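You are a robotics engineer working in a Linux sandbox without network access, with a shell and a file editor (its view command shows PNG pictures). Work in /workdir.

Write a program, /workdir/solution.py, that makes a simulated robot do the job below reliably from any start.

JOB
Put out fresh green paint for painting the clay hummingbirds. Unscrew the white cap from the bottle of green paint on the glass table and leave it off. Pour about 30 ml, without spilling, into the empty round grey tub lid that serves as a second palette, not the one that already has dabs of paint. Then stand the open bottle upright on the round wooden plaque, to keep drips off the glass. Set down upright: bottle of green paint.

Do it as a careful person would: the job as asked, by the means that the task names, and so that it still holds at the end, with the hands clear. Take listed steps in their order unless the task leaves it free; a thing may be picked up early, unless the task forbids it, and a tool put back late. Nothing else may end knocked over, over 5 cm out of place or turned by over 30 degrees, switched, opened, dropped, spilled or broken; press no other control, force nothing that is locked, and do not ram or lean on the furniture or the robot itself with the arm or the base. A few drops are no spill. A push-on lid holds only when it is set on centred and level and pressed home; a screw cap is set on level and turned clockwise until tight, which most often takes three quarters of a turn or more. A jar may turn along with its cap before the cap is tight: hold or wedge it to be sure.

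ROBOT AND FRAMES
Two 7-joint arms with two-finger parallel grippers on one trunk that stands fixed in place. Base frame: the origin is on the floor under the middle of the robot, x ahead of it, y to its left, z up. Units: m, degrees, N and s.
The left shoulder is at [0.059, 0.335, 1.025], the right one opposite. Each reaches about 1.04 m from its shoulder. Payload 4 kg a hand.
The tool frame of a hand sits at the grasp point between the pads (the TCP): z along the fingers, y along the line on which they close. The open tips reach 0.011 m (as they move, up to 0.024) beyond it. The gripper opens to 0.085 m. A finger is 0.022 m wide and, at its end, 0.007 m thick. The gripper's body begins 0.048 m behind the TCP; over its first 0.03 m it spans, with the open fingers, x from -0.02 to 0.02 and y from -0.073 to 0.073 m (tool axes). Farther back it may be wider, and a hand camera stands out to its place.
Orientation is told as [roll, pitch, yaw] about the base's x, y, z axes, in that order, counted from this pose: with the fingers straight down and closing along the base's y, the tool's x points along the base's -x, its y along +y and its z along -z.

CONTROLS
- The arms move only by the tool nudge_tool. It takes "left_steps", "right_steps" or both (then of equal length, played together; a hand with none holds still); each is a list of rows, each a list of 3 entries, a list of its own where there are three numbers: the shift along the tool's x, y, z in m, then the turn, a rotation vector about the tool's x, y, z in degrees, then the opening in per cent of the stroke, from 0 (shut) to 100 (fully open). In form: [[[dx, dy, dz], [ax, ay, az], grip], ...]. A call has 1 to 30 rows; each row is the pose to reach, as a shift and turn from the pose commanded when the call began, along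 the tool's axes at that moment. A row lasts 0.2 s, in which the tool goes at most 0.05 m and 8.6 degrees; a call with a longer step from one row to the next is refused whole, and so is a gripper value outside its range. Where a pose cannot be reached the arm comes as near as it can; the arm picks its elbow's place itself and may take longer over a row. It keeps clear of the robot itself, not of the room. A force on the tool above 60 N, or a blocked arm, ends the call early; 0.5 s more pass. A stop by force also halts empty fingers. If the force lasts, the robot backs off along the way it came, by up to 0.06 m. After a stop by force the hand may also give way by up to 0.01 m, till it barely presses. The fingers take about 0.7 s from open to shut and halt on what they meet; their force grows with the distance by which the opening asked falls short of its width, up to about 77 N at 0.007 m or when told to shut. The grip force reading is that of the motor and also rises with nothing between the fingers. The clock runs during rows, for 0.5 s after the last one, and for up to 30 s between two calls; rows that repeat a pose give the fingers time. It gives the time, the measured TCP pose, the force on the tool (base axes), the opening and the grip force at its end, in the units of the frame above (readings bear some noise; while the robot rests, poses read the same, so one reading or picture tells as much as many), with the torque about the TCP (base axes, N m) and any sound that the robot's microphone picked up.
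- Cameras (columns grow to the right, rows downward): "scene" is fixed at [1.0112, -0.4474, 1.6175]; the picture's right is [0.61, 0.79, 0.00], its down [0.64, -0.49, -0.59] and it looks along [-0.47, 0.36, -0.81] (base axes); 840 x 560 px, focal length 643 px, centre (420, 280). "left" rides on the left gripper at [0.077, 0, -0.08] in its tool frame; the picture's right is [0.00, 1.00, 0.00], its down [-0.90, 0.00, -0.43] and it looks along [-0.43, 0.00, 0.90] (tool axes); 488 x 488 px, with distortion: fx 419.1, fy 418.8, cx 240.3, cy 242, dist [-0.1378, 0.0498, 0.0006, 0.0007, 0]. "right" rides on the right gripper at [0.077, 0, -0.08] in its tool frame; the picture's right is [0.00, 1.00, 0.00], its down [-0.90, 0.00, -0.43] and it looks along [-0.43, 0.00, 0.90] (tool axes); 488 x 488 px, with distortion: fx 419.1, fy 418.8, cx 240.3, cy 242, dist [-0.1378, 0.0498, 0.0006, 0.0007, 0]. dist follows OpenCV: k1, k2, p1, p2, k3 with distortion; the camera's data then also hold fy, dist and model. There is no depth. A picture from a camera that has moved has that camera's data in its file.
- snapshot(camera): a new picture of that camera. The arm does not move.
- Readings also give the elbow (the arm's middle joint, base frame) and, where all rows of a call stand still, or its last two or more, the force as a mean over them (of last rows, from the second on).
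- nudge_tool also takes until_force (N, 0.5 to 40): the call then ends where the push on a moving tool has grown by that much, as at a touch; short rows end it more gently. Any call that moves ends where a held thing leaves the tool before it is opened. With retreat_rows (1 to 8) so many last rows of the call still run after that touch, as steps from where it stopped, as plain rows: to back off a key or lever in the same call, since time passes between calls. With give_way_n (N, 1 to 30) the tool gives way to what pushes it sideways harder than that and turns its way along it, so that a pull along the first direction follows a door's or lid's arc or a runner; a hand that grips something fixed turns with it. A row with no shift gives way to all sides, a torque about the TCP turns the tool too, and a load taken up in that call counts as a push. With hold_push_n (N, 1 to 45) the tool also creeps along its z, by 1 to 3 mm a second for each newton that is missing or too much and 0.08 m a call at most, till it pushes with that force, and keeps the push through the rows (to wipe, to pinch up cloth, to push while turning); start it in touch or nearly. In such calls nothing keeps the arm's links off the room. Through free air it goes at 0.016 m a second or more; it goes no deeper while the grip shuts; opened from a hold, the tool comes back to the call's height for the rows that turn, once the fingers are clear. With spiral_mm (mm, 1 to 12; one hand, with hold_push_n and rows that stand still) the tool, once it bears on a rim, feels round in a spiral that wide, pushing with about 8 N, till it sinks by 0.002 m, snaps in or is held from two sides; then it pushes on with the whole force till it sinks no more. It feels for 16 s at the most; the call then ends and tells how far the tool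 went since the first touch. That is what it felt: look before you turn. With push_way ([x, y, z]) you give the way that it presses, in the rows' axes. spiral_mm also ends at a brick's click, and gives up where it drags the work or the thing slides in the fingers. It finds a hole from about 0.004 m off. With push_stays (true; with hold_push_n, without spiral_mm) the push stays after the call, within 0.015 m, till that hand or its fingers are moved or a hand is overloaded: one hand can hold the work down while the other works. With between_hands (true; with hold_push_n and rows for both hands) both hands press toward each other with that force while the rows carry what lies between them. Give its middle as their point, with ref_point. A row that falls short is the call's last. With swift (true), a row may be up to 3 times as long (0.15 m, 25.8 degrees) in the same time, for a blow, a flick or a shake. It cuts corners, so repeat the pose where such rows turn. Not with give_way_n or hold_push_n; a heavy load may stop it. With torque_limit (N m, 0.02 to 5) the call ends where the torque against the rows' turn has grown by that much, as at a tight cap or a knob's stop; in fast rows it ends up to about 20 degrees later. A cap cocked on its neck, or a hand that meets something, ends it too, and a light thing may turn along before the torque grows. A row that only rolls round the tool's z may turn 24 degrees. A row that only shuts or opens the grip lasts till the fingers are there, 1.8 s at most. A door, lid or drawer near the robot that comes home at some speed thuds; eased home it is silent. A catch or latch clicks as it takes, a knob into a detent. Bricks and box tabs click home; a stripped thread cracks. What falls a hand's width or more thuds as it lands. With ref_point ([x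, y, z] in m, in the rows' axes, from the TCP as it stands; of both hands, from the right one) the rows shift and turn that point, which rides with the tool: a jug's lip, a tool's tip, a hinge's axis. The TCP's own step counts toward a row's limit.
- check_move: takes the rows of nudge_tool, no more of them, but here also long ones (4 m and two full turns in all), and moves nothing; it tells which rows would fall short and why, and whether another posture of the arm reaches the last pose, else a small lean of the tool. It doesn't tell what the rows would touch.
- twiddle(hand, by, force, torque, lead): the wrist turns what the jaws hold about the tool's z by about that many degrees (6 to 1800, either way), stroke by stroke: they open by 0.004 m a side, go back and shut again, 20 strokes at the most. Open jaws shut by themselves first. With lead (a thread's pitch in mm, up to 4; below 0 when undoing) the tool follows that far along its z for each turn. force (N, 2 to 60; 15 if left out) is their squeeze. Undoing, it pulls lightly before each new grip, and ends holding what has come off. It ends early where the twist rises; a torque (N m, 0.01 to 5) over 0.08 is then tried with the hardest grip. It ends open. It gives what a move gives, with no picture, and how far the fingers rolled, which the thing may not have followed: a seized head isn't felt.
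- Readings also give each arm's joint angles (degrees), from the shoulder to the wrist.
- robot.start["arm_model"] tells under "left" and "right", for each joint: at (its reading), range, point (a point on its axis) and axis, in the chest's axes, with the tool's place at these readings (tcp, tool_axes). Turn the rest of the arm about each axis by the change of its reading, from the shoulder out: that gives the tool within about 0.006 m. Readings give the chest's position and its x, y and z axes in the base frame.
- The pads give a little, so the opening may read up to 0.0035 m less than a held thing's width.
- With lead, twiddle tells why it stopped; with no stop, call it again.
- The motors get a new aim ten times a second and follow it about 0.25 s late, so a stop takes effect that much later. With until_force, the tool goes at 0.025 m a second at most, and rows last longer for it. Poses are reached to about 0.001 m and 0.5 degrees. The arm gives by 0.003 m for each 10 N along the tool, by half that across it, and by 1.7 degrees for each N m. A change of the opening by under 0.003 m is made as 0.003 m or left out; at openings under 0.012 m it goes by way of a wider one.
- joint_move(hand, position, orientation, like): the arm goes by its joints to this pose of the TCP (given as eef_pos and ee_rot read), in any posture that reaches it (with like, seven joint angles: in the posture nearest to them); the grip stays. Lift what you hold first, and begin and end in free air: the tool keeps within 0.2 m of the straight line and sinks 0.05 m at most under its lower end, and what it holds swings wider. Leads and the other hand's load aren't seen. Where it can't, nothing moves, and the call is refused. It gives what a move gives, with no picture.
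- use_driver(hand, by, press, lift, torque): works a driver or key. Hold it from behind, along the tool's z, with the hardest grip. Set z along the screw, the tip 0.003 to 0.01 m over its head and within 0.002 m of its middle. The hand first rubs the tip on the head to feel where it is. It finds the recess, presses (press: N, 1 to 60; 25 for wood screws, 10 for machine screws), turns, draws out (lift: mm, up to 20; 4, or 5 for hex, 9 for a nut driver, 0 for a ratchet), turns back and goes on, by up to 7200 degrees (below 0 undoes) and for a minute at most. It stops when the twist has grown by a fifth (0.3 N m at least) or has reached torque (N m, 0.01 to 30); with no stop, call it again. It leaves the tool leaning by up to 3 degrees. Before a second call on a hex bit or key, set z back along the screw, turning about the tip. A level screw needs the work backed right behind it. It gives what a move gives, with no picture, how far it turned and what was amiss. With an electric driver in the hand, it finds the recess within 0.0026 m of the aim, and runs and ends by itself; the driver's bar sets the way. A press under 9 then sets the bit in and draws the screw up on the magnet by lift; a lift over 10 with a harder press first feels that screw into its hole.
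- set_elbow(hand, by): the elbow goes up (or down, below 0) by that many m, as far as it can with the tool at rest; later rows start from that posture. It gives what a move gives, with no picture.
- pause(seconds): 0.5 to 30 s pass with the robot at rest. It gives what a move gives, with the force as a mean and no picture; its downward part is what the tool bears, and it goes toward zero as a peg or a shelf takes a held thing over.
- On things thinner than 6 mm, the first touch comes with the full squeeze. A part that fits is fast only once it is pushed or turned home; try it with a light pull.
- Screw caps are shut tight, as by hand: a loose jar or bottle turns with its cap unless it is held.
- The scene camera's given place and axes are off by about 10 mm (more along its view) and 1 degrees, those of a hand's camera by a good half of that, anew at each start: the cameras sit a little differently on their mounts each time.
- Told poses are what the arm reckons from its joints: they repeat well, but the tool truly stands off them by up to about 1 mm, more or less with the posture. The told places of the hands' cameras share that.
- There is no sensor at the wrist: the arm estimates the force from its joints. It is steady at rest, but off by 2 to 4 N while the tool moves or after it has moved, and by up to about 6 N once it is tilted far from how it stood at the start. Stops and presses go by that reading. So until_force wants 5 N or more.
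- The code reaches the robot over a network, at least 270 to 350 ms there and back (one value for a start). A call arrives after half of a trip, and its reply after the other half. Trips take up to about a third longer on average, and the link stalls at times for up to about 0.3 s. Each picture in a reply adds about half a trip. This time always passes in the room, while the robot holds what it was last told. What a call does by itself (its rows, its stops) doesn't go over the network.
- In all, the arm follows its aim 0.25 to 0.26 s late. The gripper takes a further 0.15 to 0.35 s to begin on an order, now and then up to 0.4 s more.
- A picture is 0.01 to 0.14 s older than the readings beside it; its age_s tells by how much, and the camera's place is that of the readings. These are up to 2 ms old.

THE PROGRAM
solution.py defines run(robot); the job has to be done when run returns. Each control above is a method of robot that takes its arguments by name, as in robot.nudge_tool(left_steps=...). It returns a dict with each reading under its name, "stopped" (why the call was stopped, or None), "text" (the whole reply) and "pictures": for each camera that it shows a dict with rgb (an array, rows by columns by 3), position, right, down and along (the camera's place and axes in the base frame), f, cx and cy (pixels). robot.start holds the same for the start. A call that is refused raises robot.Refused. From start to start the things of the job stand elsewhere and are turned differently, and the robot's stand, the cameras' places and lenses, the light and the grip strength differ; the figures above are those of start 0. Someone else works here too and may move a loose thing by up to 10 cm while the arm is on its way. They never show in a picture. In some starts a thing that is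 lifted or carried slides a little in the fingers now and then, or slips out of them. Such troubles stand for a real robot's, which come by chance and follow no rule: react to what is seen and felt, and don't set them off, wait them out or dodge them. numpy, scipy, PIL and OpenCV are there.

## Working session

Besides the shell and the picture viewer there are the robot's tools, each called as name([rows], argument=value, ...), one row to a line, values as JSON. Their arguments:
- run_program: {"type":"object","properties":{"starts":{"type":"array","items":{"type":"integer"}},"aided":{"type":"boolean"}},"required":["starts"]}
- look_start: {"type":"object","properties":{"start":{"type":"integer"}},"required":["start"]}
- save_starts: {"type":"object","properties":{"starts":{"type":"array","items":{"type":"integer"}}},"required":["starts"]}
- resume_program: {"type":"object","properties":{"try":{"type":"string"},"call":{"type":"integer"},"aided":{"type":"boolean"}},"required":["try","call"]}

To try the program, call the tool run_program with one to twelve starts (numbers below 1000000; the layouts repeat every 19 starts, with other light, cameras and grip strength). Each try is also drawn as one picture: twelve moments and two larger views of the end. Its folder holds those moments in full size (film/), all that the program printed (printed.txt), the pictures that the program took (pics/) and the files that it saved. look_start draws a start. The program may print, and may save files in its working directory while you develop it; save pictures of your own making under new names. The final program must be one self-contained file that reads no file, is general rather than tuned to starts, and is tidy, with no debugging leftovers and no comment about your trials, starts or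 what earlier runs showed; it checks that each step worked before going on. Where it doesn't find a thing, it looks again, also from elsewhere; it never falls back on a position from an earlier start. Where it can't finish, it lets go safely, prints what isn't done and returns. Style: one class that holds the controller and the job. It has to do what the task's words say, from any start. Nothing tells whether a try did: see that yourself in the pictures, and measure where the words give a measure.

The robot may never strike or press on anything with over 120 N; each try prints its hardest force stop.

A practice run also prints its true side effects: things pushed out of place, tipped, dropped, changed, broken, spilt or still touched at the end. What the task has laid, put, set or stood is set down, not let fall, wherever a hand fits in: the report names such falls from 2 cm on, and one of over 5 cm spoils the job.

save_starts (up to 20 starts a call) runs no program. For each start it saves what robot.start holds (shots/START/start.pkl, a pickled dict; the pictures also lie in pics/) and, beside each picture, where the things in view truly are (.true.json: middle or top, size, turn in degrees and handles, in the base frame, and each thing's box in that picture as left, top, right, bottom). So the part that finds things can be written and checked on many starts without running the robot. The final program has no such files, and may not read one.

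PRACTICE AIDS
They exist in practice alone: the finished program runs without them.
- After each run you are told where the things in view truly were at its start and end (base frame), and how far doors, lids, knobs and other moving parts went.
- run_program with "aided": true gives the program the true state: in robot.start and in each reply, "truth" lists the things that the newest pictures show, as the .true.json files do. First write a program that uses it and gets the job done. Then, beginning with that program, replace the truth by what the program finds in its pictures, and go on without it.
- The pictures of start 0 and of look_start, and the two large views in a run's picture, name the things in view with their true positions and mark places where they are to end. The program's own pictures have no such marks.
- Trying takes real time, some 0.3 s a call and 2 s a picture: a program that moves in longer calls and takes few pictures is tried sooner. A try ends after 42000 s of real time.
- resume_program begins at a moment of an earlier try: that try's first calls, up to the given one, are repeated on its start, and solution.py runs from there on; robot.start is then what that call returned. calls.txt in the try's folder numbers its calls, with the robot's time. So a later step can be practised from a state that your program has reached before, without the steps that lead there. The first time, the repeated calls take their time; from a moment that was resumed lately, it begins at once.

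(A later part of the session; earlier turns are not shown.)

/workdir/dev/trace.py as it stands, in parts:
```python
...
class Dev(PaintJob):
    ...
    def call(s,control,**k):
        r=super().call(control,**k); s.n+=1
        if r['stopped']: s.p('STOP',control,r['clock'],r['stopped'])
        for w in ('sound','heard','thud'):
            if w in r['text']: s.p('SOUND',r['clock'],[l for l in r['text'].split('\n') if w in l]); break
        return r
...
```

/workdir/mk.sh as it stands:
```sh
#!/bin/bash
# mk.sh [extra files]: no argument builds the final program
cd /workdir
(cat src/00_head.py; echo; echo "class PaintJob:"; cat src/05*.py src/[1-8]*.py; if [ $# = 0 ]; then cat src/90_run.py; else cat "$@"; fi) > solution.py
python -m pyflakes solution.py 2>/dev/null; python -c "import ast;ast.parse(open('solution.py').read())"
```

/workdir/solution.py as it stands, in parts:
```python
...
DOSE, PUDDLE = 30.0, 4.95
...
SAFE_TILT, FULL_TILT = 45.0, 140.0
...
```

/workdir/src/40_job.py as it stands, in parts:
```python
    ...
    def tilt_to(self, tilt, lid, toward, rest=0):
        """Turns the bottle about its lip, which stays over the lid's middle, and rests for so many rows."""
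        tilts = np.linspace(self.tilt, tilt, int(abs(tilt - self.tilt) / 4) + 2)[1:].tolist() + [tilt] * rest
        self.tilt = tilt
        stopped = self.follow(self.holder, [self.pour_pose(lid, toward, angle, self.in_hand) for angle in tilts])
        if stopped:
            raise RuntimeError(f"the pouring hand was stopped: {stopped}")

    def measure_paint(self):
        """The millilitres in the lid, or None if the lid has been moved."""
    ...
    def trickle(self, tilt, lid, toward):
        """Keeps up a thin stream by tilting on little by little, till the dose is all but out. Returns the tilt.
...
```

```bash
cd /workdir && cat src/12_fit.py src/14_find.py
```

```text
    # ---------------------------------------------------------------- outlines

    def outline(self, view, parts, foot, axes):
        """The visible edge points of a round thing in its own axes, and their normals in the picture."""
        points, normals, hulls = [], [], []
        for part in reversed(parts):
            local = np.vstack([ring(radius, height, 48) for radius, height in part])
            pixels = self.project(view, foot + local @ axes.T).astype(np.float32)
            order = cv2.convexHull(pixels, returnPoints=False).ravel()
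            loop = np.append(order, order[0])
            sides = np.diff(pixels[loop], axis=0)
            lengths = np.linalg.norm(sides, axis=1) + 1e-6
            ends = np.cumsum(lengths)
            stations = np.arange(0, ends[-1], max(ends[-1] / 90, 2.0))
            side = np.searchsorted(ends, stations)
            share = (1 - (ends[side] - stations) / lengths[side])[:, None]
            edge = pixels[loop[side]] + share * sides[side]
            shown = [all(cv2.pointPolygonTest(hull, (float(u), float(v)), True) < -1.5 for hull in hulls)
                     for u, v in edge]
            points.append((local[loop[side]] * (1 - share) + local[loop[side + 1]] * share)[shown])
            normals.append((sides[side][:, ::-1] * [1, -1] / lengths[side, None])[shown])
            hulls.append(pixels[order])
        return np.vstack(points), np.vstack(normals)

    def edge_strength(self, view, pixels, normals, width):
        step = self.sample(view, pixels + width * normals) - self.sample(view, pixels - width * normals)
        return np.linalg.norm(step, axis=-1) / np.exp(view["light"])

    def fit_outline(self, view, parts, foot, axes, motions):
        """Lays an outline on the picture's edges by an ever narrower random search.

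        Each motion is a shift of the foot and a turn in degrees about it: the first reach of the search.
        Returns the foot, the axes and the share of the outline that is seen.
        """
        chance, spread = np.random.default_rng(0), 0.6 * np.eye(len(motions))
        for _ in range(3 * len(motions)):
            points, normals = self.outline(view, parts, foot, axes)
            trials = np.vstack([np.zeros(len(motions)), chance.standard_normal((250, len(motions))) @ spread.T])
            steps = trials @ motions
            turned = Rotation.from_rotvec(steps[:, 3:], degrees=True).as_matrix() @ axes
            pixels = self.project(view, (foot + steps[:, :3])[:, None] + points @ turned.transpose(0, 2, 1))
            width = np.clip(np.abs(pixels - pixels[0]).mean() / 2.5, 1.2, 8.0)
            strength = np.nan_to_num(self.edge_strength(view, pixels, normals, width))
            best = np.argsort(-np.sqrt(strength.clip(0, 1.5)).mean(1))[:20]
            foot, axes = foot + steps[best[0], :3], turned[best[0]]
            scatter = trials[best] - trials[best[0]]
            spread = np.linalg.cholesky(scatter.T @ scatter / len(best) + 0.05 * spread @ spread.T)
        return foot, axes, self.support(view, parts, foot, axes)

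    def support(self, view, parts, foot, axes):
        """The share of an outline that lies on an edge."""
        points, normals = self.outline(view, parts, foot, axes)
        pixels = self.project(view, foot + points @ axes.T)
        offsets = np.arange(-4, 4.1, 1.0)[:, None, None]
        strength = np.nan_to_num(self.edge_strength(view, pixels + offsets * normals, normals, 1.2))
        across = strength[3:6].max(0)
        along = self.edge_strength(view, pixels, normals[:, ::-1] * [1, -1], 1.2)
        on_edge = (across > 0.05) & (across > 3 * along) & (across > 1.3 * np.minimum(strength[0], strength[-1]))
        return float(np.mean(on_edge & (across >= 0.9 * strength[1:-1].max(0))))

    def parts_of(self, thing):
        return BODY + (CAP if self.capped else NECK) if thing == "bottle" else OUTLINES[thing]

    def fit_standing(self, view, thing, foot, reach=0.012):
        """Fits an upright thing near foot: across the line of sight and, by its size, along it."""
        parts = self.parts_of(thing)
        ray = foot + parts[-1][-1][1] * UP - self.mounted(view)[0]
        across = unit(np.cross(ray, view["axes"][:, 1]))
        shifts = (reach * across, reach * unit(np.cross(ray, across)), 0.06 * ray)
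        foot, _, support = self.fit_outline(view, parts, foot, np.eye(3), [[*shift, 0, 0, 0] for shift in shifts])
        return foot, support

    # ------------------------------------------------- places and camera mounts

    def start_belief(self):
        """Sets up a Kalman filter over the errors of the camera mounts and the places of the things."""
        self.slots = {name: slice(6 * i, 6 * i + 6) for i, name in enumerate(("left", "right", "scene"))}
        self.slots.update({name: slice(18 + 2 * i, 20 + 2 * i) for i, name in enumerate(RADIUS)})
        self.belief = np.zeros(18 + 2 * len(RADIUS))
        sigmas = ([0.0035] * 3 + [0.006] * 3) * 2 + [0.008] * 3 + [0.012] * 3 + [1.0] * 2 * len(RADIUS)
        self.spread = np.diag(np.square(sigmas))
        self.heights = {}

    @property
    def places(self):
        """The foot of each thing that has been found."""
        return {thing: at_height(self.belief[self.slots[thing]], z) for thing, z in self.heights.items()}

    def assume(self, thing, foot, sigma=0.1):
        """Forgets what was seen of a thing's place and takes it to be near foot."""
        slot = self.slots[thing]
        self.belief[slot], self.heights[thing] = foot[:2], foot[2]
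        self.spread[slot, :] = self.spread[:, slot] = 0
        self.spread[slot, slot] = np.eye(2) * sigma ** 2

    def note(self, view, thing, foot):
        """Takes in a sighting, unless its height is amiss. One that contradicts the earlier ones replaces them."""
        ray = foot + self.parts_of(thing)[-1][-1][1] * UP - self.mounted(view)[0]
        model = np.zeros((3, len(self.belief)))
        model[:2, self.slots[thing]] = np.eye(2)
        model[:, self.slots[view["camera"]]] = np.hstack([-view["axes"], np.cross(ray, view["axes"].T).T])
        noise = np.eye(3) * (0.0007 + 0.002 * np.linalg.norm(ray)) ** 2 + np.outer(ray, ray) * 0.02 ** 2
        doubt = model @ self.spread @ model.T + noise
        on_plaque = thing == "bottle" and "plaque" in self.places and apart(foot, self.places["plaque"]) < 0.035
        height = TABLE + on_plaque * PLAQUE_HEIGHT
        if (foot[2] - height) ** 2 > 16 * doubt[2, 2]:
            return False
        miss = foot - at_height(self.belief[self.slots[thing]], height)
        if self.heights.get(thing) != height or miss @ np.linalg.solve(doubt, miss) > 20:
            self.assume(thing, at_height(foot, height))
        gain = self.spread @ model.T @ np.linalg.inv(model @ self.spread @ model.T + noise)
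        self.belief += gain @ (foot - self.places[thing])
        self.spread -= gain @ model @ self.spread
        return True

    # ----------------------------------------------------------------- finding

    def share_of(self, view, points, colour):
        """The share of the points, along the last axis but one, that show a colour."""
        middle, tolerance = COLOURS[colour]
        seen = np.stack(tones(self.colours_at(view, points)), -1) - [view["light"], 0, 0]
        return np.nan_to_num(ramp(np.abs(seen - middle) / tolerance, 1.6, 1.0).prod(-1)).mean(-1)

    def likeness(self, view, thing, feet):
        """From 0 to 1: how well the colours agree with the thing standing at each of the feet."""
        feet = feet[:, None]
        if thing != "bottle":
            radius, colour = RADIUS[thing], "grey" if thing == "lid" else "wood"
            height = OUTLINES[thing][-1][-1][1]
            inside = np.vstack([ring(radius * share, height, count) for share, count in ((0.3, 4), (0.6, 8), (0.85, 14))])
            around = self.share_of(view, feet + ring(radius + 0.009, height / 2, 16), colour)
            share = self.share_of(view, feet + inside, colour)
            if thing == "lid" and self.pouring:
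                share = share + self.share_of(view, feet + inside, "paint")
            return share * (1 - 0.7 * around)
        facing = np.arctan2(*(view["eye"] - feet)[..., 1::-1].T).T + np.linspace(-1, 1, 7)
        outward = np.stack([np.cos(facing), np.sin(facing), 0 * facing], -1)
        shoulder = self.share_of(view, feet + 0.021 * outward + 0.092 * UP, "pale green")
        label = self.share_of(view, feet + 0.023 * outward + 0.070 * UP, "label")
        if self.capped:
            top = self.share_of(view, feet + ring(0.008, 0.127, 7), "white")
        else:
            top = self.share_of(view, feet + 0.0105 * outward + 0.114 * UP, "pale green")
        return shoulder * (0.4 + 0.6 * label) * (0.2 + 0.8 * top)

    def search(self, view, thing):
        """The foot of a thing as a picture shows it, or None."""
        known = self.places.get(thing)
        middle, span = ([0.78, 0, TABLE], (0.27, 0.58)) if known is None else (known, (0.25, 0.25))
        x, y = np.meshgrid(np.arange(-span[0], span[0], 0.005), np.arange(-span[1], span[1], 0.005))
        feet = middle + np.column_stack([x.ravel(), y.ravel(), np.zeros(x.size)])
        scores = self.likeness(view, thing, feet)
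        starts = [] if known is None else [known]
        while len(starts) < 4 and scores.max() > 0.3:
            distances = apart(feet, feet[scores.argmax()])
            starts.append(np.average(feet, axis=0, weights=scores ** 6 * (distances < 0.02)))
            scores[distances < 0.04] = 0
        found = [(-1.0, None)]
        for start in starts:
            foot, support = self.fit_standing(view, thing, start)
            score = support * self.likeness(view, thing, foot[None])[0]
            if score > SURE[thing] or (known is not None and apart(foot, known) < 0.015 and support > 0.48):
                found.append((score, foot))
        return max(found, key=lambda option: option[0])[1]

    def sight(self, view, thing):
        """Looks for a thing in a picture and notes its place. Returns whether it is there."""
        foot = self.search(view, thing)
        return foot is not None and self.note(view, thing, foot)

    def overlook(self, hand, target):
        """A picture of a place on the table from well above it."""
        heading = 0.7 * bearing(target - self.shoulders[hand])
        poses = [self.camera_pose(target, heading, *how) for how in ((62, 0.48), (52, 0.52), (42, 0.62), (35, 0.75))]
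        self.travel(hand, *min(poses, key=lambda pose: self.strain(hand, [pose])))
        return self.look(hand)

    def find(self, thing):
        """Looks for a thing where it was last seen, then with the scene camera, then all over the table."""
        free = [hand for hand in OTHER if hand != self.holder]

        def seen_at(target):
            hand = min(free, key=lambda hand: apart(target, self.shoulders[hand]))
            return self.sight(self.overlook(hand, target), thing)

        if thing in self.places and seen_at(self.places[thing]):
            return
        self.heights.pop(thing, None)
        for x, y in ((0.75, 0.0), (0.75, -0.3), (0.75, 0.3), (0.9, 0.15), (0.9, -0.15)):
            if self.sight(self.look("scene"), thing) and seen_at(self.places[thing]):
                return
            self.heights.pop(thing, None)
            if seen_at(np.array([x, y, TABLE])):
                return
        raise RuntimeError(f"the {thing} is not found")

    def puddle_area(self, view):
        """The area of the paint in the lid in cm2. Its hull takes in what reflections wash out."""
        steps = np.arange(-0.06, 0.0601, 0.0005)
        x, y = np.meshgrid(steps, steps)
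        colours = self.colours_at(view, self.places["lid"] + np.stack([x, y, np.full_like(x, 0.003)], -1))
        green = np.nan_to_num(tones(colours)[2]) * (np.hypot(x, y) < 0.06)
        brush = cv2.getStructuringElement(cv2.MORPH_ELLIPSE, (15, 15))
        paint = cv2.morphologyEx((green > 0.16).astype(np.uint8), cv2.MORPH_OPEN, brush)
        patches = cv2.findContours(paint, cv2.RETR_EXTERNAL, cv2.CHAIN_APPROX_NONE)[0]
        if not patches or green[paint > 0].max() < 0.45:
            return 0.0
        return cv2.contourArea(cv2.convexHull(max(patches, key=cv2.contourArea))) * 0.05 ** 2
```

```bash
cd /workdir && cat src/20_motion.py src/30_bottle.py
```

```text
    # ------------------------------------------------------------------ motion

    def call(self, control, **arguments):
        self.state = getattr(self.robot, control)(**arguments)
        return self.state

    def pose(self, hand):
        axes = Rotation.from_euler("xyz", self.state[hand + "_ee_rot"], degrees=True).as_matrix()
        return np.array(self.state[hand + "_eef_pos"], float), axes @ FINGERS_DOWN

    def follow(self, hand, poses, **options):
        """Plays the poses as rows. Returns why it was stopped, or None."""
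        for first in range(0, len(poses), 30):
            place, axes = self.pose(hand)
            rows = [[(axes.T @ (p - place)).tolist(), turn_between(axes, r).tolist(), self.grips[hand]]
                    for p, r in poses[first:first + 30]]
            stopped = self.call("nudge_tool", **{hand + "_steps": rows}, **options)["stopped"]
            if stopped:
                return stopped
        return None

    def line(self, hand, place, axes, step, degrees):
        """Poses on the straight way to a pose, eased at both ends."""
        start, start_axes = self.pose(hand)
        spin = turn_between(start_axes, axes)
        rows = int(max(np.linalg.norm(place - start) / step, np.linalg.norm(spin) / degrees)) + 2
        shares = np.cumsum(np.minimum(np.minimum(np.arange(rows), np.arange(rows)[::-1]) + 0.5, 1.0))
        return [(start + (place - start) * s, start_axes @ turn(spin, s)) for s in shares / shares[-1]]

    def is_at(self, hand, place, axes, within=0.004):
        now, now_axes = self.pose(hand)
        return np.linalg.norm(now - place) < within and np.linalg.norm(turn_between(now_axes, axes)) < 2.5

    def move(self, hand, place, axes=None, step=0.035, degrees=7.0):
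        """A straight move that has to arrive."""
        axes = self.pose(hand)[1] if axes is None else axes
        for _ in range(2):
            stopped = self.follow(hand, self.line(hand, place, axes, step, degrees))
            if stopped:
                raise RuntimeError(f"the {hand} hand was stopped: {stopped}")
            if self.is_at(hand, place, axes):
                return
        raise RuntimeError(f"the {hand} hand does not reach {np.round(place, 3)}")

    def rise(self, hand, z):
        """Takes an empty hand up to a height, drawing it in where the arm would be too short."""
        place, axes = self.pose(hand)
        if place[2] < z - 0.01:
            place = at_height(place, z)
            while self.stretch(hand, place, axes) > 0.70:
                place = place + 0.01 * level(bearing(self.shoulders[hand] - place))
            self.follow(hand, self.line(hand, place, axes, 0.035, 7.0))

    def travel(self, hand, place, axes):
        """Brings an empty hand to a pose by way of the free air over the things."""
        other = OTHER[hand]
        if other != self.holder and np.linalg.norm(self.pose(other)[0] - place) < 0.3:
            self.swing(other, *self.camera_pose(np.array([0.7, -0.45 * INWARD[other], TABLE]), 0, 64, 0.56))
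        self.swing(hand, place, axes)

    def swing(self, hand, place, axes):
        clear = TABLE + 0.26
        self.rise(hand, clear)
        above = at_height(place, max(place[2], clear))
        while self.stretch(hand, above, axes) > 0.71:
            above = above + 0.01 * level(bearing(self.shoulders[hand] - above))
        angles = Rotation.from_matrix(axes @ FINGERS_DOWN).as_euler("xyz", degrees=True)
        try:
            self.call("joint_move", hand=hand, position=above.tolist(), orientation=angles.tolist(),
                      like=[0, 45, 0, 90, 0, 0, 0])
        except self.robot.Refused:
            self.move(hand, above, axes)
        if not self.is_at(hand, place, axes):
            self.move(hand, place, axes)

    def grip(self, hand, opening):
        self.grips[hand] = opening
        self.call("nudge_tool", **{hand + "_steps": [[[0, 0, 0], [0, 0, 0], opening]]})

    def holds(self, hand, thing):
        """Whether the fingers are shut on something as wide as the thing."""
        opening = self.state[hand + "_opening"]
        return -0.008 < opening - 2 * RADIUS[thing] < 0.004 and opening > self.grips[hand] / 100 * 0.085 + 0.003

    def lower_to_touch(self, hand, expected):
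        """Lowers the hand till what it holds stands. Returns how far above the expected height it did."""
        place, axes = self.pose(hand)
        for _ in range(4):
            rows = self.line(hand, at_height(place, expected - 0.008), axes, 0.002, 5.0)
            stopped = self.follow(hand, rows, until_force=6.0)
            if not stopped or self.pose(hand)[0][2] < expected + 0.004:
                break
        return self.pose(hand)[0][2] - expected

    # ---------------------------------------------------------------- planning

    def stretch(self, hand, place, axes):
        """The distance from the shoulder to the wrist at a pose of the tool."""
        return np.linalg.norm(place - 0.31 * axes[:, 2] - self.shoulders[hand], axis=-1)

    def strain(self, hand, poses):
        """0 for poses in easy reach, growing toward the arm's limits, infinite past them."""
        spans = np.array([self.stretch(hand, *pose) for pose in poses])
        if spans.max() > 0.728 or spans.min() < 0.27:
            return np.inf
        return (max(spans.max() - 0.66, 0) / 0.06) ** 2 + (max(0.36 - spans.min(), 0) / 0.06) ** 2

    @staticmethod
    def grasp_pose(foot, heading, back=0.0, up=0.0, pitch=GRASP_PITCH):
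        """The pose that holds a bottle standing at foot, or one on the way there."""
        return foot + (GRASP_HEIGHT + up) * UP - (GRASP_DEPTH + back) * level(heading), pointing(heading, pitch)

    def plan_heading(self, hand, foot):
        """The cost and the heading of the best side grasp at foot."""
        radial = bearing(foot - self.shoulders[hand])
        options = []
        for heading in radial + INWARD[hand] * np.arange(-25, 46, 5):
            poses = [self.grasp_pose(foot, heading, *way) for way in APPROACH]
            options.append((self.strain(hand, poses) + ((heading - 0.7 * radial) / 40) ** 2, heading))
        return min(options)

    def free_spots(self, clearances):
        """Places on the front strip of the glass that keep these distances from the known things."""
        x, y = np.meshgrid(self.front + np.arange(-0.01, 0.101, 0.01), np.arange(-0.46, 0.501, 0.01))
        spots = np.column_stack([x.ravel(), y.ravel(), np.full(x.size, TABLE)])
        for thing, clearance in clearances.items():
            if thing in self.places:
                spots = spots[apart(spots, self.places[thing]) > RADIUS[thing] + clearance]
        return spots

    def plan_standing(self, hand, cost):
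        """The free spot for the bottle with the least cost that the hand reaches, and its heading."""
        spots = self.free_spots({"lid": 0.045, "plaque": 0.045, "cap": 0.07})
        costs = np.array([cost(spot) for spot in spots])
        for index in np.argsort(costs):
            strain, heading = self.plan_heading(hand, spots[index])
            if np.isfinite(costs[index]) and strain < 2.5:
                return spots[index], heading
        raise RuntimeError("there is no free spot for the bottle in reach")

    def cap_strain(self, hand, foot):
        return self.strain(hand, [(foot + (CAP_GRASP_HEIGHT + 0.04) * UP, FINGERS_DOWN)])

    def camera_pose(self, target, heading, elevation, distance):
        """The pose in which a hand's camera looks at the target along a heading, from this high and far."""
        axes = pointing(heading, elevation - 25.5)
        eye = target - distance * pointing(heading, elevation)[:, 2]
        return eye - axes @ [0.077, 0.0, -0.081], axes

    @staticmethod
    def pour_pose(lid, toward, tilt, in_hand):
        """The lowest safe pose with the bottle tilted toward a heading and its lip over the lid's middle.

        in_hand is the bottle's foot and its axes in the tool frame: x away from the palm, z to the mouth.
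        toward is that heading together with the side of the hand that it lies on, +1 for the left.
        """
        heading, side = toward
        foot, bottle_axes = in_hand
        ahead = level(heading - 90 * side)
        axes = turn(ahead, -side * tilt) @ np.column_stack([ahead, np.cross(UP, ahead), UP]) @ bottle_axes.T
        lip = axes @ (foot + bottle_axes @ [0, side * MOUTH_RADIUS, BOTTLE_HEIGHT])
        heel = axes @ (foot + bottle_axes @ [0, side * RADIUS["bottle"], 0])
        lowest = min((HAND @ axes.T)[:, 2].min(), heel[2], lip[2])
        return at_height(lid - lip, TABLE + CARRY_HEIGHT - lowest), axes

    def nominal_in_hand(self):
        place, axes = self.grasp_pose(np.zeros(3), 0.0)
        return -axes.T @ place, axes.T

    def intrusion(self, points, target):
        """The cost of reaching into the low space behind a target, where other things stand."""
        depths = np.maximum(points[:, 0] - max(target[0], self.front + 0.12), 0)
        return (np.max(depths * (points[:, 2] < TABLE + 0.16)) / 0.03) ** 2

    def plan_watch(self, hand, target, heading, elevation, nearest):
        """The cost and the pose of the best close look at a target, roughly along a heading."""
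        options = []
        for aside in (-20, -10, 0, 10, 20):
            for farther in (0.0, 0.04, 0.08, 0.13):
                place, axes = self.camera_pose(target + 0.015 * UP, heading + aside, elevation, nearest + farther)
                cost = self.strain(hand, [(place, axes)]) + self.intrusion(place + HAND @ axes.T, target)
                options.append((cost + 5 * farther + (aside / 30) ** 2, (place, axes)))
        return min(options, key=lambda option: option[0])

    def plan_pour(self, hand):
        """The cost, the way to tilt and the other hand's watching pose of the best pour."""
        lid, side = self.places["lid"], INWARD[hand]
        options = []
        for heading in side * np.arange(85, 161, 5):
            poses = [self.pour_pose(lid, (heading, side), tilt, self.nominal_in_hand()) for tilt in (0, 60, 90, 120)]
            heel = lid - BOTTLE_HEIGHT * level(heading)
            cost = self.strain(hand, poses) + self.intrusion(heel[None], lid) + ((side * heading - 115) / 40) ** 2
            watching, pose = self.plan_watch(OTHER[hand], lid, heading + 180 - 10 * side, 46, 0.27)
            options.append((cost + watching, (heading, side), pose))
        return min(options, key=lambda option: option[0])

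    # ------------------------------------------------------ handling the bottle

    def best_hand(self, cost):
        """The hand with the lower cost. Changing hands counts against it."""
        hand = min(OTHER, key=lambda hand: cost(hand) + (8 if hand != (self.holder or "right") else 0))
        if not np.isfinite(cost(hand)):
            raise RuntimeError("neither hand reaches far enough")
        return hand

    def approach(self, hand):
        """Closes in on the bottle, looking at each step. Backs out and returns False if it isn't where it was."""
        foot = self.places["bottle"]
        heading = self.plan_heading(hand, foot)[1]
        self.travel(hand, *self.grasp_pose(foot, heading, *APPROACH[0]))
        way_back = []
        for way in APPROACH[1:] + [None]:
            seen = self.sight(self.look(hand), "bottle")
            if not seen or apart(foot, self.places["bottle"]) > (0.007 if way is None else 0.015):
                for pose in reversed(way_back):
                    self.move(hand, *pose)
                if not seen:
                    self.find("bottle")
                return False
            if way is not None:
                foot = self.places["bottle"]
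                way_back.append(self.pose(hand))
                self.move(hand, *self.grasp_pose(foot, heading, *way), step=0.025)
        return True

    def take_bottle(self, wanted=None):
        """Gets the bottle into a hand, if need be into the wanted one by way of the table."""
        for _ in range(8):
            if self.holder and wanted in (None, self.holder):
                return
            if self.holder:
                self.put_bottle_down(lambda spot: self.plan_heading(wanted, spot)[0])
            foot = self.places["bottle"]
            in_reach = wanted and np.isfinite(self.plan_heading(wanted, foot)[0])
            hand = wanted if in_reach else self.best_hand(lambda hand: self.plan_heading(hand, foot)[0])
            if self.approach(hand):
                self.close_on_bottle(hand)
        raise RuntimeError("the bottle could not be taken")

    def close_on_bottle(self, hand):
        self.holder, self.in_hand = hand, self.nominal_in_hand()
        self.grip(hand, ON_BOTTLE)
        place, axes = self.pose(hand)
        foot = self.places["bottle"]
        centred = foot - axes[:, 1] * (axes[:, 1] @ (foot - place))
        self.assume("bottle", at_height(centred, foot[2]), 0.002)
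        self.sight(self.look(hand), "bottle")
        self.check_hold()

    def bottle_pose(self):
        """The foot and the axes of the bottle in the hand."""
        place, axes = self.pose(self.holder)
        return place + axes @ self.in_hand[0], axes @ self.in_hand[1]

    def holding_pose(self, foot, heading):
        """The pose of the hand in which the bottle is upright at foot."""
        axes = turn(UP, heading) @ self.in_hand[1].T
        return foot - axes @ self.in_hand[0], axes

    def check_hold(self):
        """Makes sure that the bottle is in the fingers, and measures how it lies there."""
        if not self.holds(self.holder, "bottle"):
            raise RuntimeError("the bottle is not in the fingers")
        view = self.look(self.holder)
        place, axes = self.pose(self.holder)
        foot, bottle_axes = self.bottle_pose()
        ahead, across, along = bottle_axes.T
        motions = [[*0.008 * ahead, 0, 0, 0], [*0.003 * across, 0, 0, 0], [*0.008 * along, 0, 0, 0],
                   [*-0.09 * np.radians(8) * ahead, *8 * across]]
        fits = []
        for sunk, lean in ((0, 0), (0.012, 0), (0, 15), (0, -15), (0.024, 0)):
            leaning = turn(across, lean) @ bottle_axes
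            start = foot + GRASP_HEIGHT * (along - leaning[:, 2]) - sunk * along
            fits.append(self.fit_outline(view, self.parts_of("bottle"), start, leaning, motions))
            if fits[-1][2] > 0.55:
                break
        foot, bottle_axes, support = max(fits, key=lambda fit: fit[2])
        if support < 0.3:
            raise RuntimeError("the bottle is not seen in the fingers")
        self.in_hand = axes.T @ (foot - place), axes.T @ bottle_axes

    def check_firm_hold(self):
        self.check_hold()
        foot, axes = self.in_hand
        proper_foot, proper_axes = self.nominal_in_hand()
        slid = np.linalg.norm(foot - proper_foot + GRASP_HEIGHT * (axes - proper_axes)[:, 2])
        if slid > 0.014 or np.linalg.norm(turn_between(axes, proper_axes)) > 12:
            raise RuntimeError("the bottle has slid in the fingers")

    def carry(self, goal, heading, check):
        """Carries the bottle upright and low to over a place, along the free front of the table."""
        foot, axes = self.bottle_pose()
        start, first = at_height(foot, TABLE + CARRY_HEIGHT), bearing(axes[:, 0])
        goal = at_height(goal, start[2])
        if abs(foot[2] - start[2]) > 0.004:
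            self.lifted = True
            self.move(self.holder, *self.holding_pose(start, first), step=0.01)
            check()
        corners = [start, goal]
        if apart(start, goal) > 0.12:
            corners[1:1] = [np.minimum(corner, [self.front + 0.16, np.inf, np.inf]) for corner in (start, goal)]
        done, length = 0.0, np.linalg.norm(np.diff(corners, axis=0), axis=1).sum()
        for a, b in zip(corners, corners[1:]):
            legs = int(np.ceil(apart(a, b) / 0.12))
            for leg in range(1, legs + 1):
                done += apart(a, b) / legs
                pose = self.holding_pose(a + (b - a) * leg / legs, first + (heading - first) * done / length)
                self.move(self.holder, *pose, step=0.02, degrees=3.0)
                check()

    def set_down(self, goal):
        """Lowers the upright bottle onto goal. Returns whether it came to stand at that height."""
        heading = bearing(self.bottle_pose()[1][:, 0])
        self.move(self.holder, *self.holding_pose(goal + 0.010 * UP, heading), step=0.008, degrees=3.0)
        above = self.lower_to_touch(self.holder, self.holding_pose(goal, heading)[0][2])
        self.check_hold()
        foot = self.bottle_pose()[0]
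        self.lifted = above < -0.007 or abs(foot[2] - goal[2]) > 0.006
        self.assume("bottle", at_height(foot, goal[2]), 0.004)
        return not self.lifted

    def put_bottle_down(self, cost):
        """Stands the bottle on a free spot near by, and lets go of it."""
        foot = self.bottle_pose()[0]
        spot, heading = self.plan_standing(self.holder, lambda spot: cost(spot) + apart(spot, foot) / 0.1)
        self.carry(spot, heading, self.check_hold)
        if not self.set_down(spot):
            raise RuntimeError("the bottle does not stand on the table")
        self.release()

    def release(self):
        """Opens the hand that holds the bottle and backs it out."""
        hand, foot = self.holder, self.bottle_pose()[0]
        if self.lifted:
            self.assume("bottle", at_height(foot, TABLE))
        self.holder, self.lifted = None, False
        self.grip(hand, OPEN)
        place, axes = self.pose(hand)
        heading = bearing(axes[:, 2])
        for back, up, pitch in APPROACH[-3::-2]:
            self.follow(hand, self.line(hand, place - back * level(heading) + up * UP, pointing(heading, pitch), 0.02, 5))
```

```bash
cd /workdir && cat src/40_job.py src/90_run.py dev/trace.py; ls; ls tries* runs* 2>/dev/null | head -50
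```

```text
    # ------------------------------------------------------------------ the job

    def survey(self):
        """Finds the front of the table and the three things."""
        views = []
        for hand in OTHER:
            self.swing(hand, *self.camera_pose(np.array([0.74, -0.22 * INWARD[hand], TABLE]), 0, 64, 0.56))
            views.append(self.look(hand))
        for thing in ("lid", "plaque", "bottle"):
            if not any([self.sight(view, thing) for view in views]):
                self.find(thing)
        self.front = self.find_front(views) or min(place[0] for place in self.places.values()) + 0.01

    def uncap(self):
        """One hand holds the bottle on the table while the other unscrews the cap and sets it aside."""
        self.take_bottle()
        helper, start = OTHER[self.holder], self.places["bottle"]
        if self.cap_strain(helper, start) > 0.5:
            spot, heading = self.plan_standing(
                self.holder, lambda spot: self.cap_strain(helper, spot) + apart(spot, start) / 0.2)
            self.carry(spot, heading, self.check_firm_hold)
            if not self.set_down(spot):
                raise RuntimeError("the bottle does not stand on the table")
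        self.reach_for_cap(helper)
        self.unscrew(helper)
        self.put_cap_down(helper)

    def reach_for_cap(self, hand):
        """Centres the hand on the cap from two opposite views, and lowers the fingers around it."""
        heading = bearing(self.pose(self.holder)[1][:, 2])
        over = (CAP_GRASP_HEIGHT + 0.04) * UP
        self.grip(hand, AROUND_CAP)
        self.travel(hand, self.places["bottle"] + over, pointing(heading - 80, 90))
        for roll in (80, 0):
            if not self.sight(self.look(hand), "bottle"):
                raise RuntimeError("the cap is not seen from above")
            self.move(hand, self.places["bottle"] + over, pointing(heading + roll, 90))
        self.sight(self.look(self.holder), "bottle")
        down = self.line(hand, self.places["bottle"] + CAP_GRASP_HEIGHT * UP, self.pose(hand)[1], 0.005, 5.0)
        if self.follow(hand, down, until_force=12.0):
            raise RuntimeError("the fingers do not get around the cap")

    def unscrew(self, hand):
        """Turns the cap till it is off its thread, lifts it and looks at the neck."""
        self.grips[hand] = ON_CAP
        for _ in range(3):
            self.call("twiddle", hand=hand, by=-720, force=30, lead=-3)
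            if self.holds(hand, "cap"):
                break
        else:
            raise RuntimeError("the cap does not come off its thread")
        place, axes = self.pose(hand)
        self.follow(hand, self.line(hand, place + 0.03 * UP, axes, 0.005, 5.0), until_force=12.0)
        foot, bottle_axes = self.bottle_pose()
        side = foot + np.array([[-MOUTH_RADIUS, y, z] for y in (-0.003, 0.003) for z in (0.111, 0.114, 0.117)]) @ bottle_axes.T
        if np.median(tones(self.colours_at(self.look(self.holder), side))[2]) < 0.08:
            raise RuntimeError("the cap is still on the bottle")
        self.capped = False

    def put_cap_down(self, hand):
        """Sets the cap on the glass, on the hand's own side of the bottle and out of the bottle's way."""
        bottle, lid, plaque = (self.places[thing] for thing in ("bottle", "lid", "plaque"))
        spots = self.free_spots({"lid": 0.06, "plaque": 0.06, "bottle": 0.11})
        spots = spots[(bottle - spots)[:, 1] * INWARD[hand] > 0.08]
        aside = np.minimum(from_segment(spots, bottle, lid), from_segment(spots, lid, plaque))
        strains = [self.strain(hand, [(spot + 0.12 * UP, FINGERS_DOWN)]) for spot in spots]
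        spot = spots[np.argmin(apart(spots, bottle) / 0.1 + 2 * ramp(aside, 0.07, 0.03) + strains)]
        self.move(hand, at_height(spot, self.pose(hand)[0][2]), step=0.025)
        self.move(hand, spot + 0.04 * UP, step=0.025)
        self.lower_to_touch(hand, TABLE + CAP_GRASP_HEIGHT - CAP_FOOT)
        if self.holds(hand, "cap"):
            self.assume("cap", spot)
        else:
            print("The cap slipped out of the fingers.")
        self.grip(hand, AROUND_CAP)
        self.rise(hand, TABLE + 0.12)
        self.grip(hand, OPEN)

    def pour(self):
        """Takes the bottle over the lid and doses the paint while the other hand watches the puddle."""
        self.find("lid")
        self.take_bottle(self.best_hand(lambda hand: self.plan_pour(hand)[0]))
        watcher = OTHER[self.holder]
        for _ in range(4):
            cost, toward, watch = self.plan_pour(self.holder)
            if not np.isfinite(cost):
                raise RuntimeError("the lid is out of this hand's reach")
            lid = self.places["lid"]
            self.carry(lid - MOUTH_RADIUS * level(toward[0]), toward[0] - 90 * toward[1], self.check_firm_hold)
            self.travel(watcher, *watch)
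            try:
                self.tilt_to(SAFE_TILT, lid, toward)
                self.check_firm_hold()
                if self.sight(self.look(watcher), "lid") and apart(lid, self.places["lid"]) < 0.015:
                    lid = self.places["lid"]
                    self.poured = self.dose(lid, toward)
            finally:
                self.tilt_to(0.0, lid, toward)
                self.rise(watcher, TABLE + 0.28)
            if self.poured:
                return
            self.find("lid")
        raise RuntimeError("the lid does not stay in its place")

    def tilt_to(self, tilt, lid, toward, rest=0):
        """Turns the bottle about its lip, which stays over the lid's middle, and rests for so many rows."""
        tilts = np.linspace(self.tilt, tilt, int(abs(tilt - self.tilt) / 4) + 2)[1:].tolist() + [tilt] * rest
        self.tilt = tilt
        stopped = self.follow(self.holder, [self.pour_pose(lid, toward, angle, self.in_hand) for angle in tilts])
        if stopped:
            raise RuntimeError(f"the pouring hand was stopped: {stopped}")

    def measure_paint(self):
        """The millilitres in the lid, or None if the lid has been moved."""
        view = self.look(OTHER[self.holder])
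        foot = self.search(view, "lid")
        if foot is None or apart(foot, self.places["lid"]) > 0.012:
            return None
        self.millilitres = (self.puddle_area(view) / PUDDLE) ** 1.25
        return self.millilitres

    def dose(self, lid, toward):
        """Pours, lets the puddle settle and tops it up till it is right. Returns False if the lid is moved."""
        self.pouring = True
        tilt = SAFE_TILT + 18
        while self.measure_paint() is not None:
            if self.millilitres > DOSE - 3:
                return True
            tilt = self.trickle(tilt, lid, toward)
            self.tilt_to(SAFE_TILT, lid, toward)
            self.call("pause", seconds=6)
        return False

    def trickle(self, tilt, lid, toward):
        """Keeps up a thin stream by tilting on little by little, till the dose is all but out. Returns the tilt.

        It also ends where the stream stalls: thick paint that is tilted much further from rest comes in a gush.
        """
        clock, flowing = self.state["clock"], tilt
        while tilt < FULL_TILT:
            self.tilt_to(tilt, lid, toward, rest=3)
            before, amount = self.millilitres, self.measure_paint()
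            if amount is None:
                return tilt
            gain, period, clock = amount - before, self.state["clock"] - clock, self.state["clock"]
            if gain > 0.5 or amount == 0:
                flowing = tilt
            if amount + gain / 2 + AFTERFLOW > DOSE or tilt > flowing + 2:
                return tilt
            wanted = np.clip((DOSE - amount) / 9, 0.75, 1.4)
            tilt += 3.0 if amount == 0 else np.clip(1.7 * wanted - 0.9 * gain / period, -3.0, 1.2)
            self.check_hold()
        raise RuntimeError("the bottle gives no more paint")

    def stand_on_plaque(self):
        """Sets the bottle on the middle of the plaque, watched from the side, and looks at the result."""
        self.take_bottle(self.best_hand(lambda hand: self.plan_heading(hand, self.places["plaque"])[0]))
        hand, watcher = self.holder, OTHER[self.holder]
        seen_from_above = False
        for _ in range(5):
            plaque = self.places["plaque"]
            cost, heading = self.plan_heading(hand, plaque)
            if not np.isfinite(cost):
                raise RuntimeError("the plaque is out of this hand's reach")
            self.carry(plaque, heading, self.check_firm_hold)
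            self.travel(watcher, *self.plan_watch(watcher, plaque, heading - 85 * INWARD[hand], 36, 0.34)[1])
            seen = self.sight(self.look(watcher), "plaque") or seen_from_above
            if seen and apart(plaque, self.places["plaque"]) < 0.012:
                stands = self.set_down(self.places["plaque"] + PLAQUE_HEIGHT * UP)
                self.sight(self.look(watcher), "plaque")
                if stands and apart(self.places["bottle"], self.places["plaque"]) < 0.012:
                    self.release()
                    self.stood = self.stands_on_plaque([self.look(watcher), self.look(hand)])
                    self.rise(watcher, TABLE + 0.28)
                    return
            self.rise(watcher, TABLE + 0.28)
            seen_from_above = apart(plaque, self.places["plaque"]) < 0.012
            if seen_from_above:
                spot, heading = self.plan_standing(hand, lambda spot: abs(apart(spot, plaque) - 0.2))
                self.carry(spot, heading, self.check_firm_hold)
                self.find("plaque")
        raise RuntimeError("the bottle could not be brought over the plaque")

    def stands_on_plaque(self, views):
        seen = [any([self.sight(view, thing) for view in views]) for thing in ("plaque", "bottle")]
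        return all(seen) and apart(self.places["bottle"], self.places["plaque"]) < 0.018

    def let_go(self):
        """Sets down what the hands hold, and takes them out of the way."""
        for hand in OTHER:
            if hand != self.holder:
                if self.holds(hand, "cap") and not self.capped:
                    self.put_cap_down(hand)
                self.grip(hand, OPEN)
                self.rise(hand, TABLE + 0.28)
        if self.holder and self.lifted and self.holds(self.holder, "bottle"):
            try:
                self.put_bottle_down(lambda spot: 0.0)
            except (RuntimeError, self.robot.Refused):
                if self.holds(self.holder, "bottle"):
                    self.lower_to_touch(self.holder, TABLE + GRASP_HEIGHT)
        if self.holder:
            self.release()

    def steps_left(self):
        steps = [(self.front is None, self.survey, "finding the things"),
                 (self.capped, self.uncap, "taking the cap off"),
                 (not self.poured, self.pour, f"pouring the paint (about {self.millilitres:.0f} ml are in the lid)"),
                 (not self.stood, self.stand_on_plaque, "standing the bottle on the plaque")]
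        return [(step, name) for is_open, step, name in steps if is_open]

    def run(self):
        """Does the steps in their order. After a setback it lets go and takes the step up again."""
        for _ in range(10):
            if not self.steps_left():
                break
            step, name = self.steps_left()[0]
            try:
                step()
            except (RuntimeError, self.robot.Refused) as setback:
                print(f"Setback in {name}: {setback}.")
                try:
                    self.let_go()
                except (RuntimeError, self.robot.Refused) as setback:
                    print(f"Setback in letting go: {setback}.")
        if self.steps_left():
            print("Not done: " + "; ".join(name for _, name in self.steps_left()) + ".")
        else:
            print(f"Done, with about {self.millilitres:.0f} ml of paint in the lid.")


def run(robot):
    PaintJob(robot).run()


import pickle, traceback
class Dev(PaintJob):
    """logs calls; compares with truth where given"""
    def __init__(s,robot):
        super().__init__(robot); s.log=open('log.txt','w'); s.T={}; s.depth=0; s.recs=[]; s.upd(robot.start); s.n=0
    def p(s,*a): print('  '*s.depth+' '.join(str(np.round(x,4).tolist()) if isinstance(x,(np.ndarray,float)) else str(x) for x in a),file=s.log,flush=True)
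    def upd(s,r):
        for t in r.get('truth') or []:
            n={'bottle of green paint':'bottle','spare tub lid':'lid','round wooden plaque':'plaque'}.get(t['name'])
            if n: s.T[n]=t
    def call(s,control,**k):
        r=super().call(control,**k); s.n+=1
        if r['stopped']: s.p('STOP',control,r['clock'],r['stopped'])
        for w in ('sound','heard','thud'):
            if w in r['text']: s.p('SOUND',r['clock'],[l for l in r['text'].split('\n') if w in l]); break
        return r
    def look(s,camera):
        r=s.robot.snapshot(camera=camera); s.upd(r); s.n+=1; p=dict(r['pictures'][camera]); v=s.view_of(camera,p); p['png']=cv2.imencode('.png',p.pop('rgb'))[1]
        import sys; tag=sys._getframe(1).f_code.co_name
        s.recs.append(dict(tag=tag,cam=camera,pic=p,T=dict(s.T),belief=s.belief.copy(),places=s.places,capped=s.capped,tilt=s.tilt,in_hand=s.in_hand,state={k:v for k,v in s.state.items() if k.startswith(('left','right','clock'))}))
        v['n']=len(s.recs)-1; return v
    def fit_standing(s,view,thing,foot,*a):
        f,sup=super().fit_standing(view,thing,foot,*a); s.fits.append((round(float(sup*s.likeness(view,thing,f[None])[0]),2),round(sup,2))); return f,sup
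    def search(s,view,thing):
        s.fits=[]; return super().search(view,thing)
    def sight(s,view,thing):
        old=s.places.get(thing); r=super().sight(view,thing); new=s.places.get(thing)
        e=((new-s.T[thing]['centre'])[:2]*1e3).round(1) if r and thing in s.T else ''
        s.p('sight #%d'%view['n'],view['camera'],thing,r,new,'moved %.1f'%(apart(old,new)*1e3) if old is not None else '','err',e,sorted(s.fits)[::-1][:2]); return r
    def check_hold(s):
        s.sup=[]; h=s.holder
        try: super().check_hold()
        finally:
            f,a=s.in_hand; f0,a0=s.nominal_in_hand(); bf,ba=s.bottle_pose(); b=s.T.get('bottle')
            s.p('hold #%d'%(len(s.recs)-1),s.state['clock'],'op',s.state[h+'_opening'],'slid',((f-f0+GRASP_HEIGHT*(a-a0)[:,2])*1e3).round(1),'lean',turn_between(a0,a).round(1),s.sup,
               *(('err',((bf+.0615*ba[:,2]-b['centre'])*1e3).round(1),'tilt',round(np.degrees(np.arccos(ba[2,2])),1),b['tilt']) if b else ()))
    def support(s,*a):
        r=super().support(*a); getattr(s,'sup',[]).append(round(r,2)); return r
    def lower_to_touch(s,hand,expected):
        r=super().lower_to_touch(hand,expected); s.p('touch',hand,r,s.state[hand+'_ft_force']); return r
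    def measure_paint(s):
        r=super().measure_paint(); s.p('paint #%d'%(len(s.recs)-1),s.state['clock'],'tilt %.1f'%s.tilt,r if r is None else 'ml %.1f area %.1f'%(r,PUDDLE*r**.8),max(s.fits)); return r
def _wrap(name):
    def f(s,*a,**k):
        s.p('>',name,s.state['clock'],'call',s.n,*[x for x in a if isinstance(x,(str,float,np.ndarray)) and np.size(x)<4]); s.depth+=1
        try: return getattr(PaintJob,name)(s,*a,**k)
        except Exception as e: s.p('EXC',repr(e)[:200]); raise
        finally: s.depth-=1
    setattr(Dev,name,f)
for _n in 'survey uncap pour stand_on_plaque let_go find approach close_on_bottle carry set_down put_bottle_down release reach_for_cap unscrew put_cap_down dose'.split(): _wrap(_n)
def run(robot):
    d=Dev(robot)
    try: d.run()
    except Exception as e: d.p(traceback.format_exc()); print('CRASH',repr(e)[:200])
    d.p('end',d.state['clock'],'front',d.front,d.places)
    pickle.dump(d.recs,open('recs.pkl','wb'))
dev
mk.sh
pics
runs
shots
solution.py
src
start0
runs:
002_start0
003_start0
004_start0
005_start0
006_start0
007_start0
008_start1
008_start12
008_start4
009_start1
009_start12
009_start4
010_start21
010_start22
010_start24
010_start25
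010_start26
010_start27
010_start29
010_start30
010_start33
010_start36
011_start22
012_start22
013_start22
014_start38
014_start40
014_start41
014_start43
014_start47
014_start51
014_start53
014_start54
015_start38
015_start40
015_start41
015_start47
015_start51
015_start53
```

```bash
cd /workdir && python - <<'E'
import re
p='src/40_job.py'; s=open(p).read()
s=s.replace('''        while self.measure_paint() is not None:
            if self.millilitres > DOSE - 3:
                return True
            tilt = self.trickle(tilt, lid, toward)
            self.tilt_to(SAFE_TILT, lid, toward)
            self.call("pause", seconds=6)
        return False
''','''        for _ in range(20):
            if self.measure_paint() is None:
                return False
            if self.millilitres > DOSE - 3:
                return True
            tilt = self.trickle(tilt, lid, toward)
            self.tilt_to(SAFE_TILT, lid, toward)
            self.call("pause", seconds=6)
        raise RuntimeError("the puddle does not grow")
''')
open(p,'w').write(s)
E
./mk.sh dev/trace.py; for n in LID_HEIGHT CAP_HEIGHT CAP_FOOT; do grep -c $n solution.py; done; awk 'length>120' solution.py | head -20; nproc
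```

```text
1
1
2
                "axes": Rotation.from_matrix(axes).as_matrix(), "rgb": smooth, "light": np.median(tones(smooth[::4, ::4])[0]),
            inside = np.vstack([ring(radius * share, height, count) for share, count in ((0.3, 4), (0.6, 8), (0.85, 14))])
            self.follow(hand, self.line(hand, place - back * level(heading) + up * UP, pointing(heading, pitch), 0.02, 5))
        side = foot + np.array([[-MOUTH_RADIUS, y, z] for y in (-0.003, 0.003) for z in (0.111, 0.114, 0.117)]) @ bottle_axes.T
    def p(s,*a): print('  '*s.depth+' '.join(str(np.round(x,4).tolist()) if isinstance(x,(np.ndarray,float)) else str(x) for x in a),file=s.log,flush=True)
        r=s.robot.snapshot(camera=camera); s.upd(r); s.n+=1; p=dict(r['pictures'][camera]); v=s.view_of(camera,p); p['png']=cv2.imencode('.png',p.pop('rgb'))[1]
        s.recs.append(dict(tag=tag,cam=camera,pic=p,T=dict(s.T),belief=s.belief.copy(),places=s.places,capped=s.capped,tilt=s.tilt,in_hand=s.in_hand,state={k:v for k,v in s.state.items() if k.startswith(('left','right','clock'))}))
        f,sup=super().fit_standing(view,thing,foot,*a); s.fits.append((round(float(sup*s.likeness(view,thing,f[None])[0]),2),round(sup,2))); return f,sup
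        s.p('sight #%d'%view['n'],view['camera'],thing,r,new,'moved %.1f'%(apart(old,new)*1e3) if old is not None else '','err',e,sorted(s.fits)[::-1][:2]); return r
            s.p('hold #%d'%(len(s.recs)-1),s.state['clock'],'op',s.state[h+'_opening'],'slid',((f-f0+GRASP_HEIGHT*(a-a0)[:,2])*1e3).round(1),'lean',turn_between(a0,a).round(1),s.sup,
               *(('err',((bf+.0615*ba[:,2]-b['centre'])*1e3).round(1),'tilt',round(np.degrees(np.arccos(ba[2,2])),1),b['tilt']) if b else ()))
        r=super().measure_paint(); s.p('paint #%d'%(len(s.recs)-1),s.state['clock'],'tilt %.1f'%s.tilt,r if r is None else 'ml %.1f area %.1f'%(r,PUDDLE*r**.8),max(s.fits)); return r
        s.p('>',name,s.state['clock'],'call',s.n,*[x for x in a if isinstance(x,(str,float,np.ndarray)) and np.size(x)<4]); s.depth+=1
for _n in 'survey uncap pour stand_on_plaque let_go find approach close_on_bottle carry set_down put_bottle_down release reach_for_cap unscrew put_cap_down dose'.split(): _wrap(_n)
2
```

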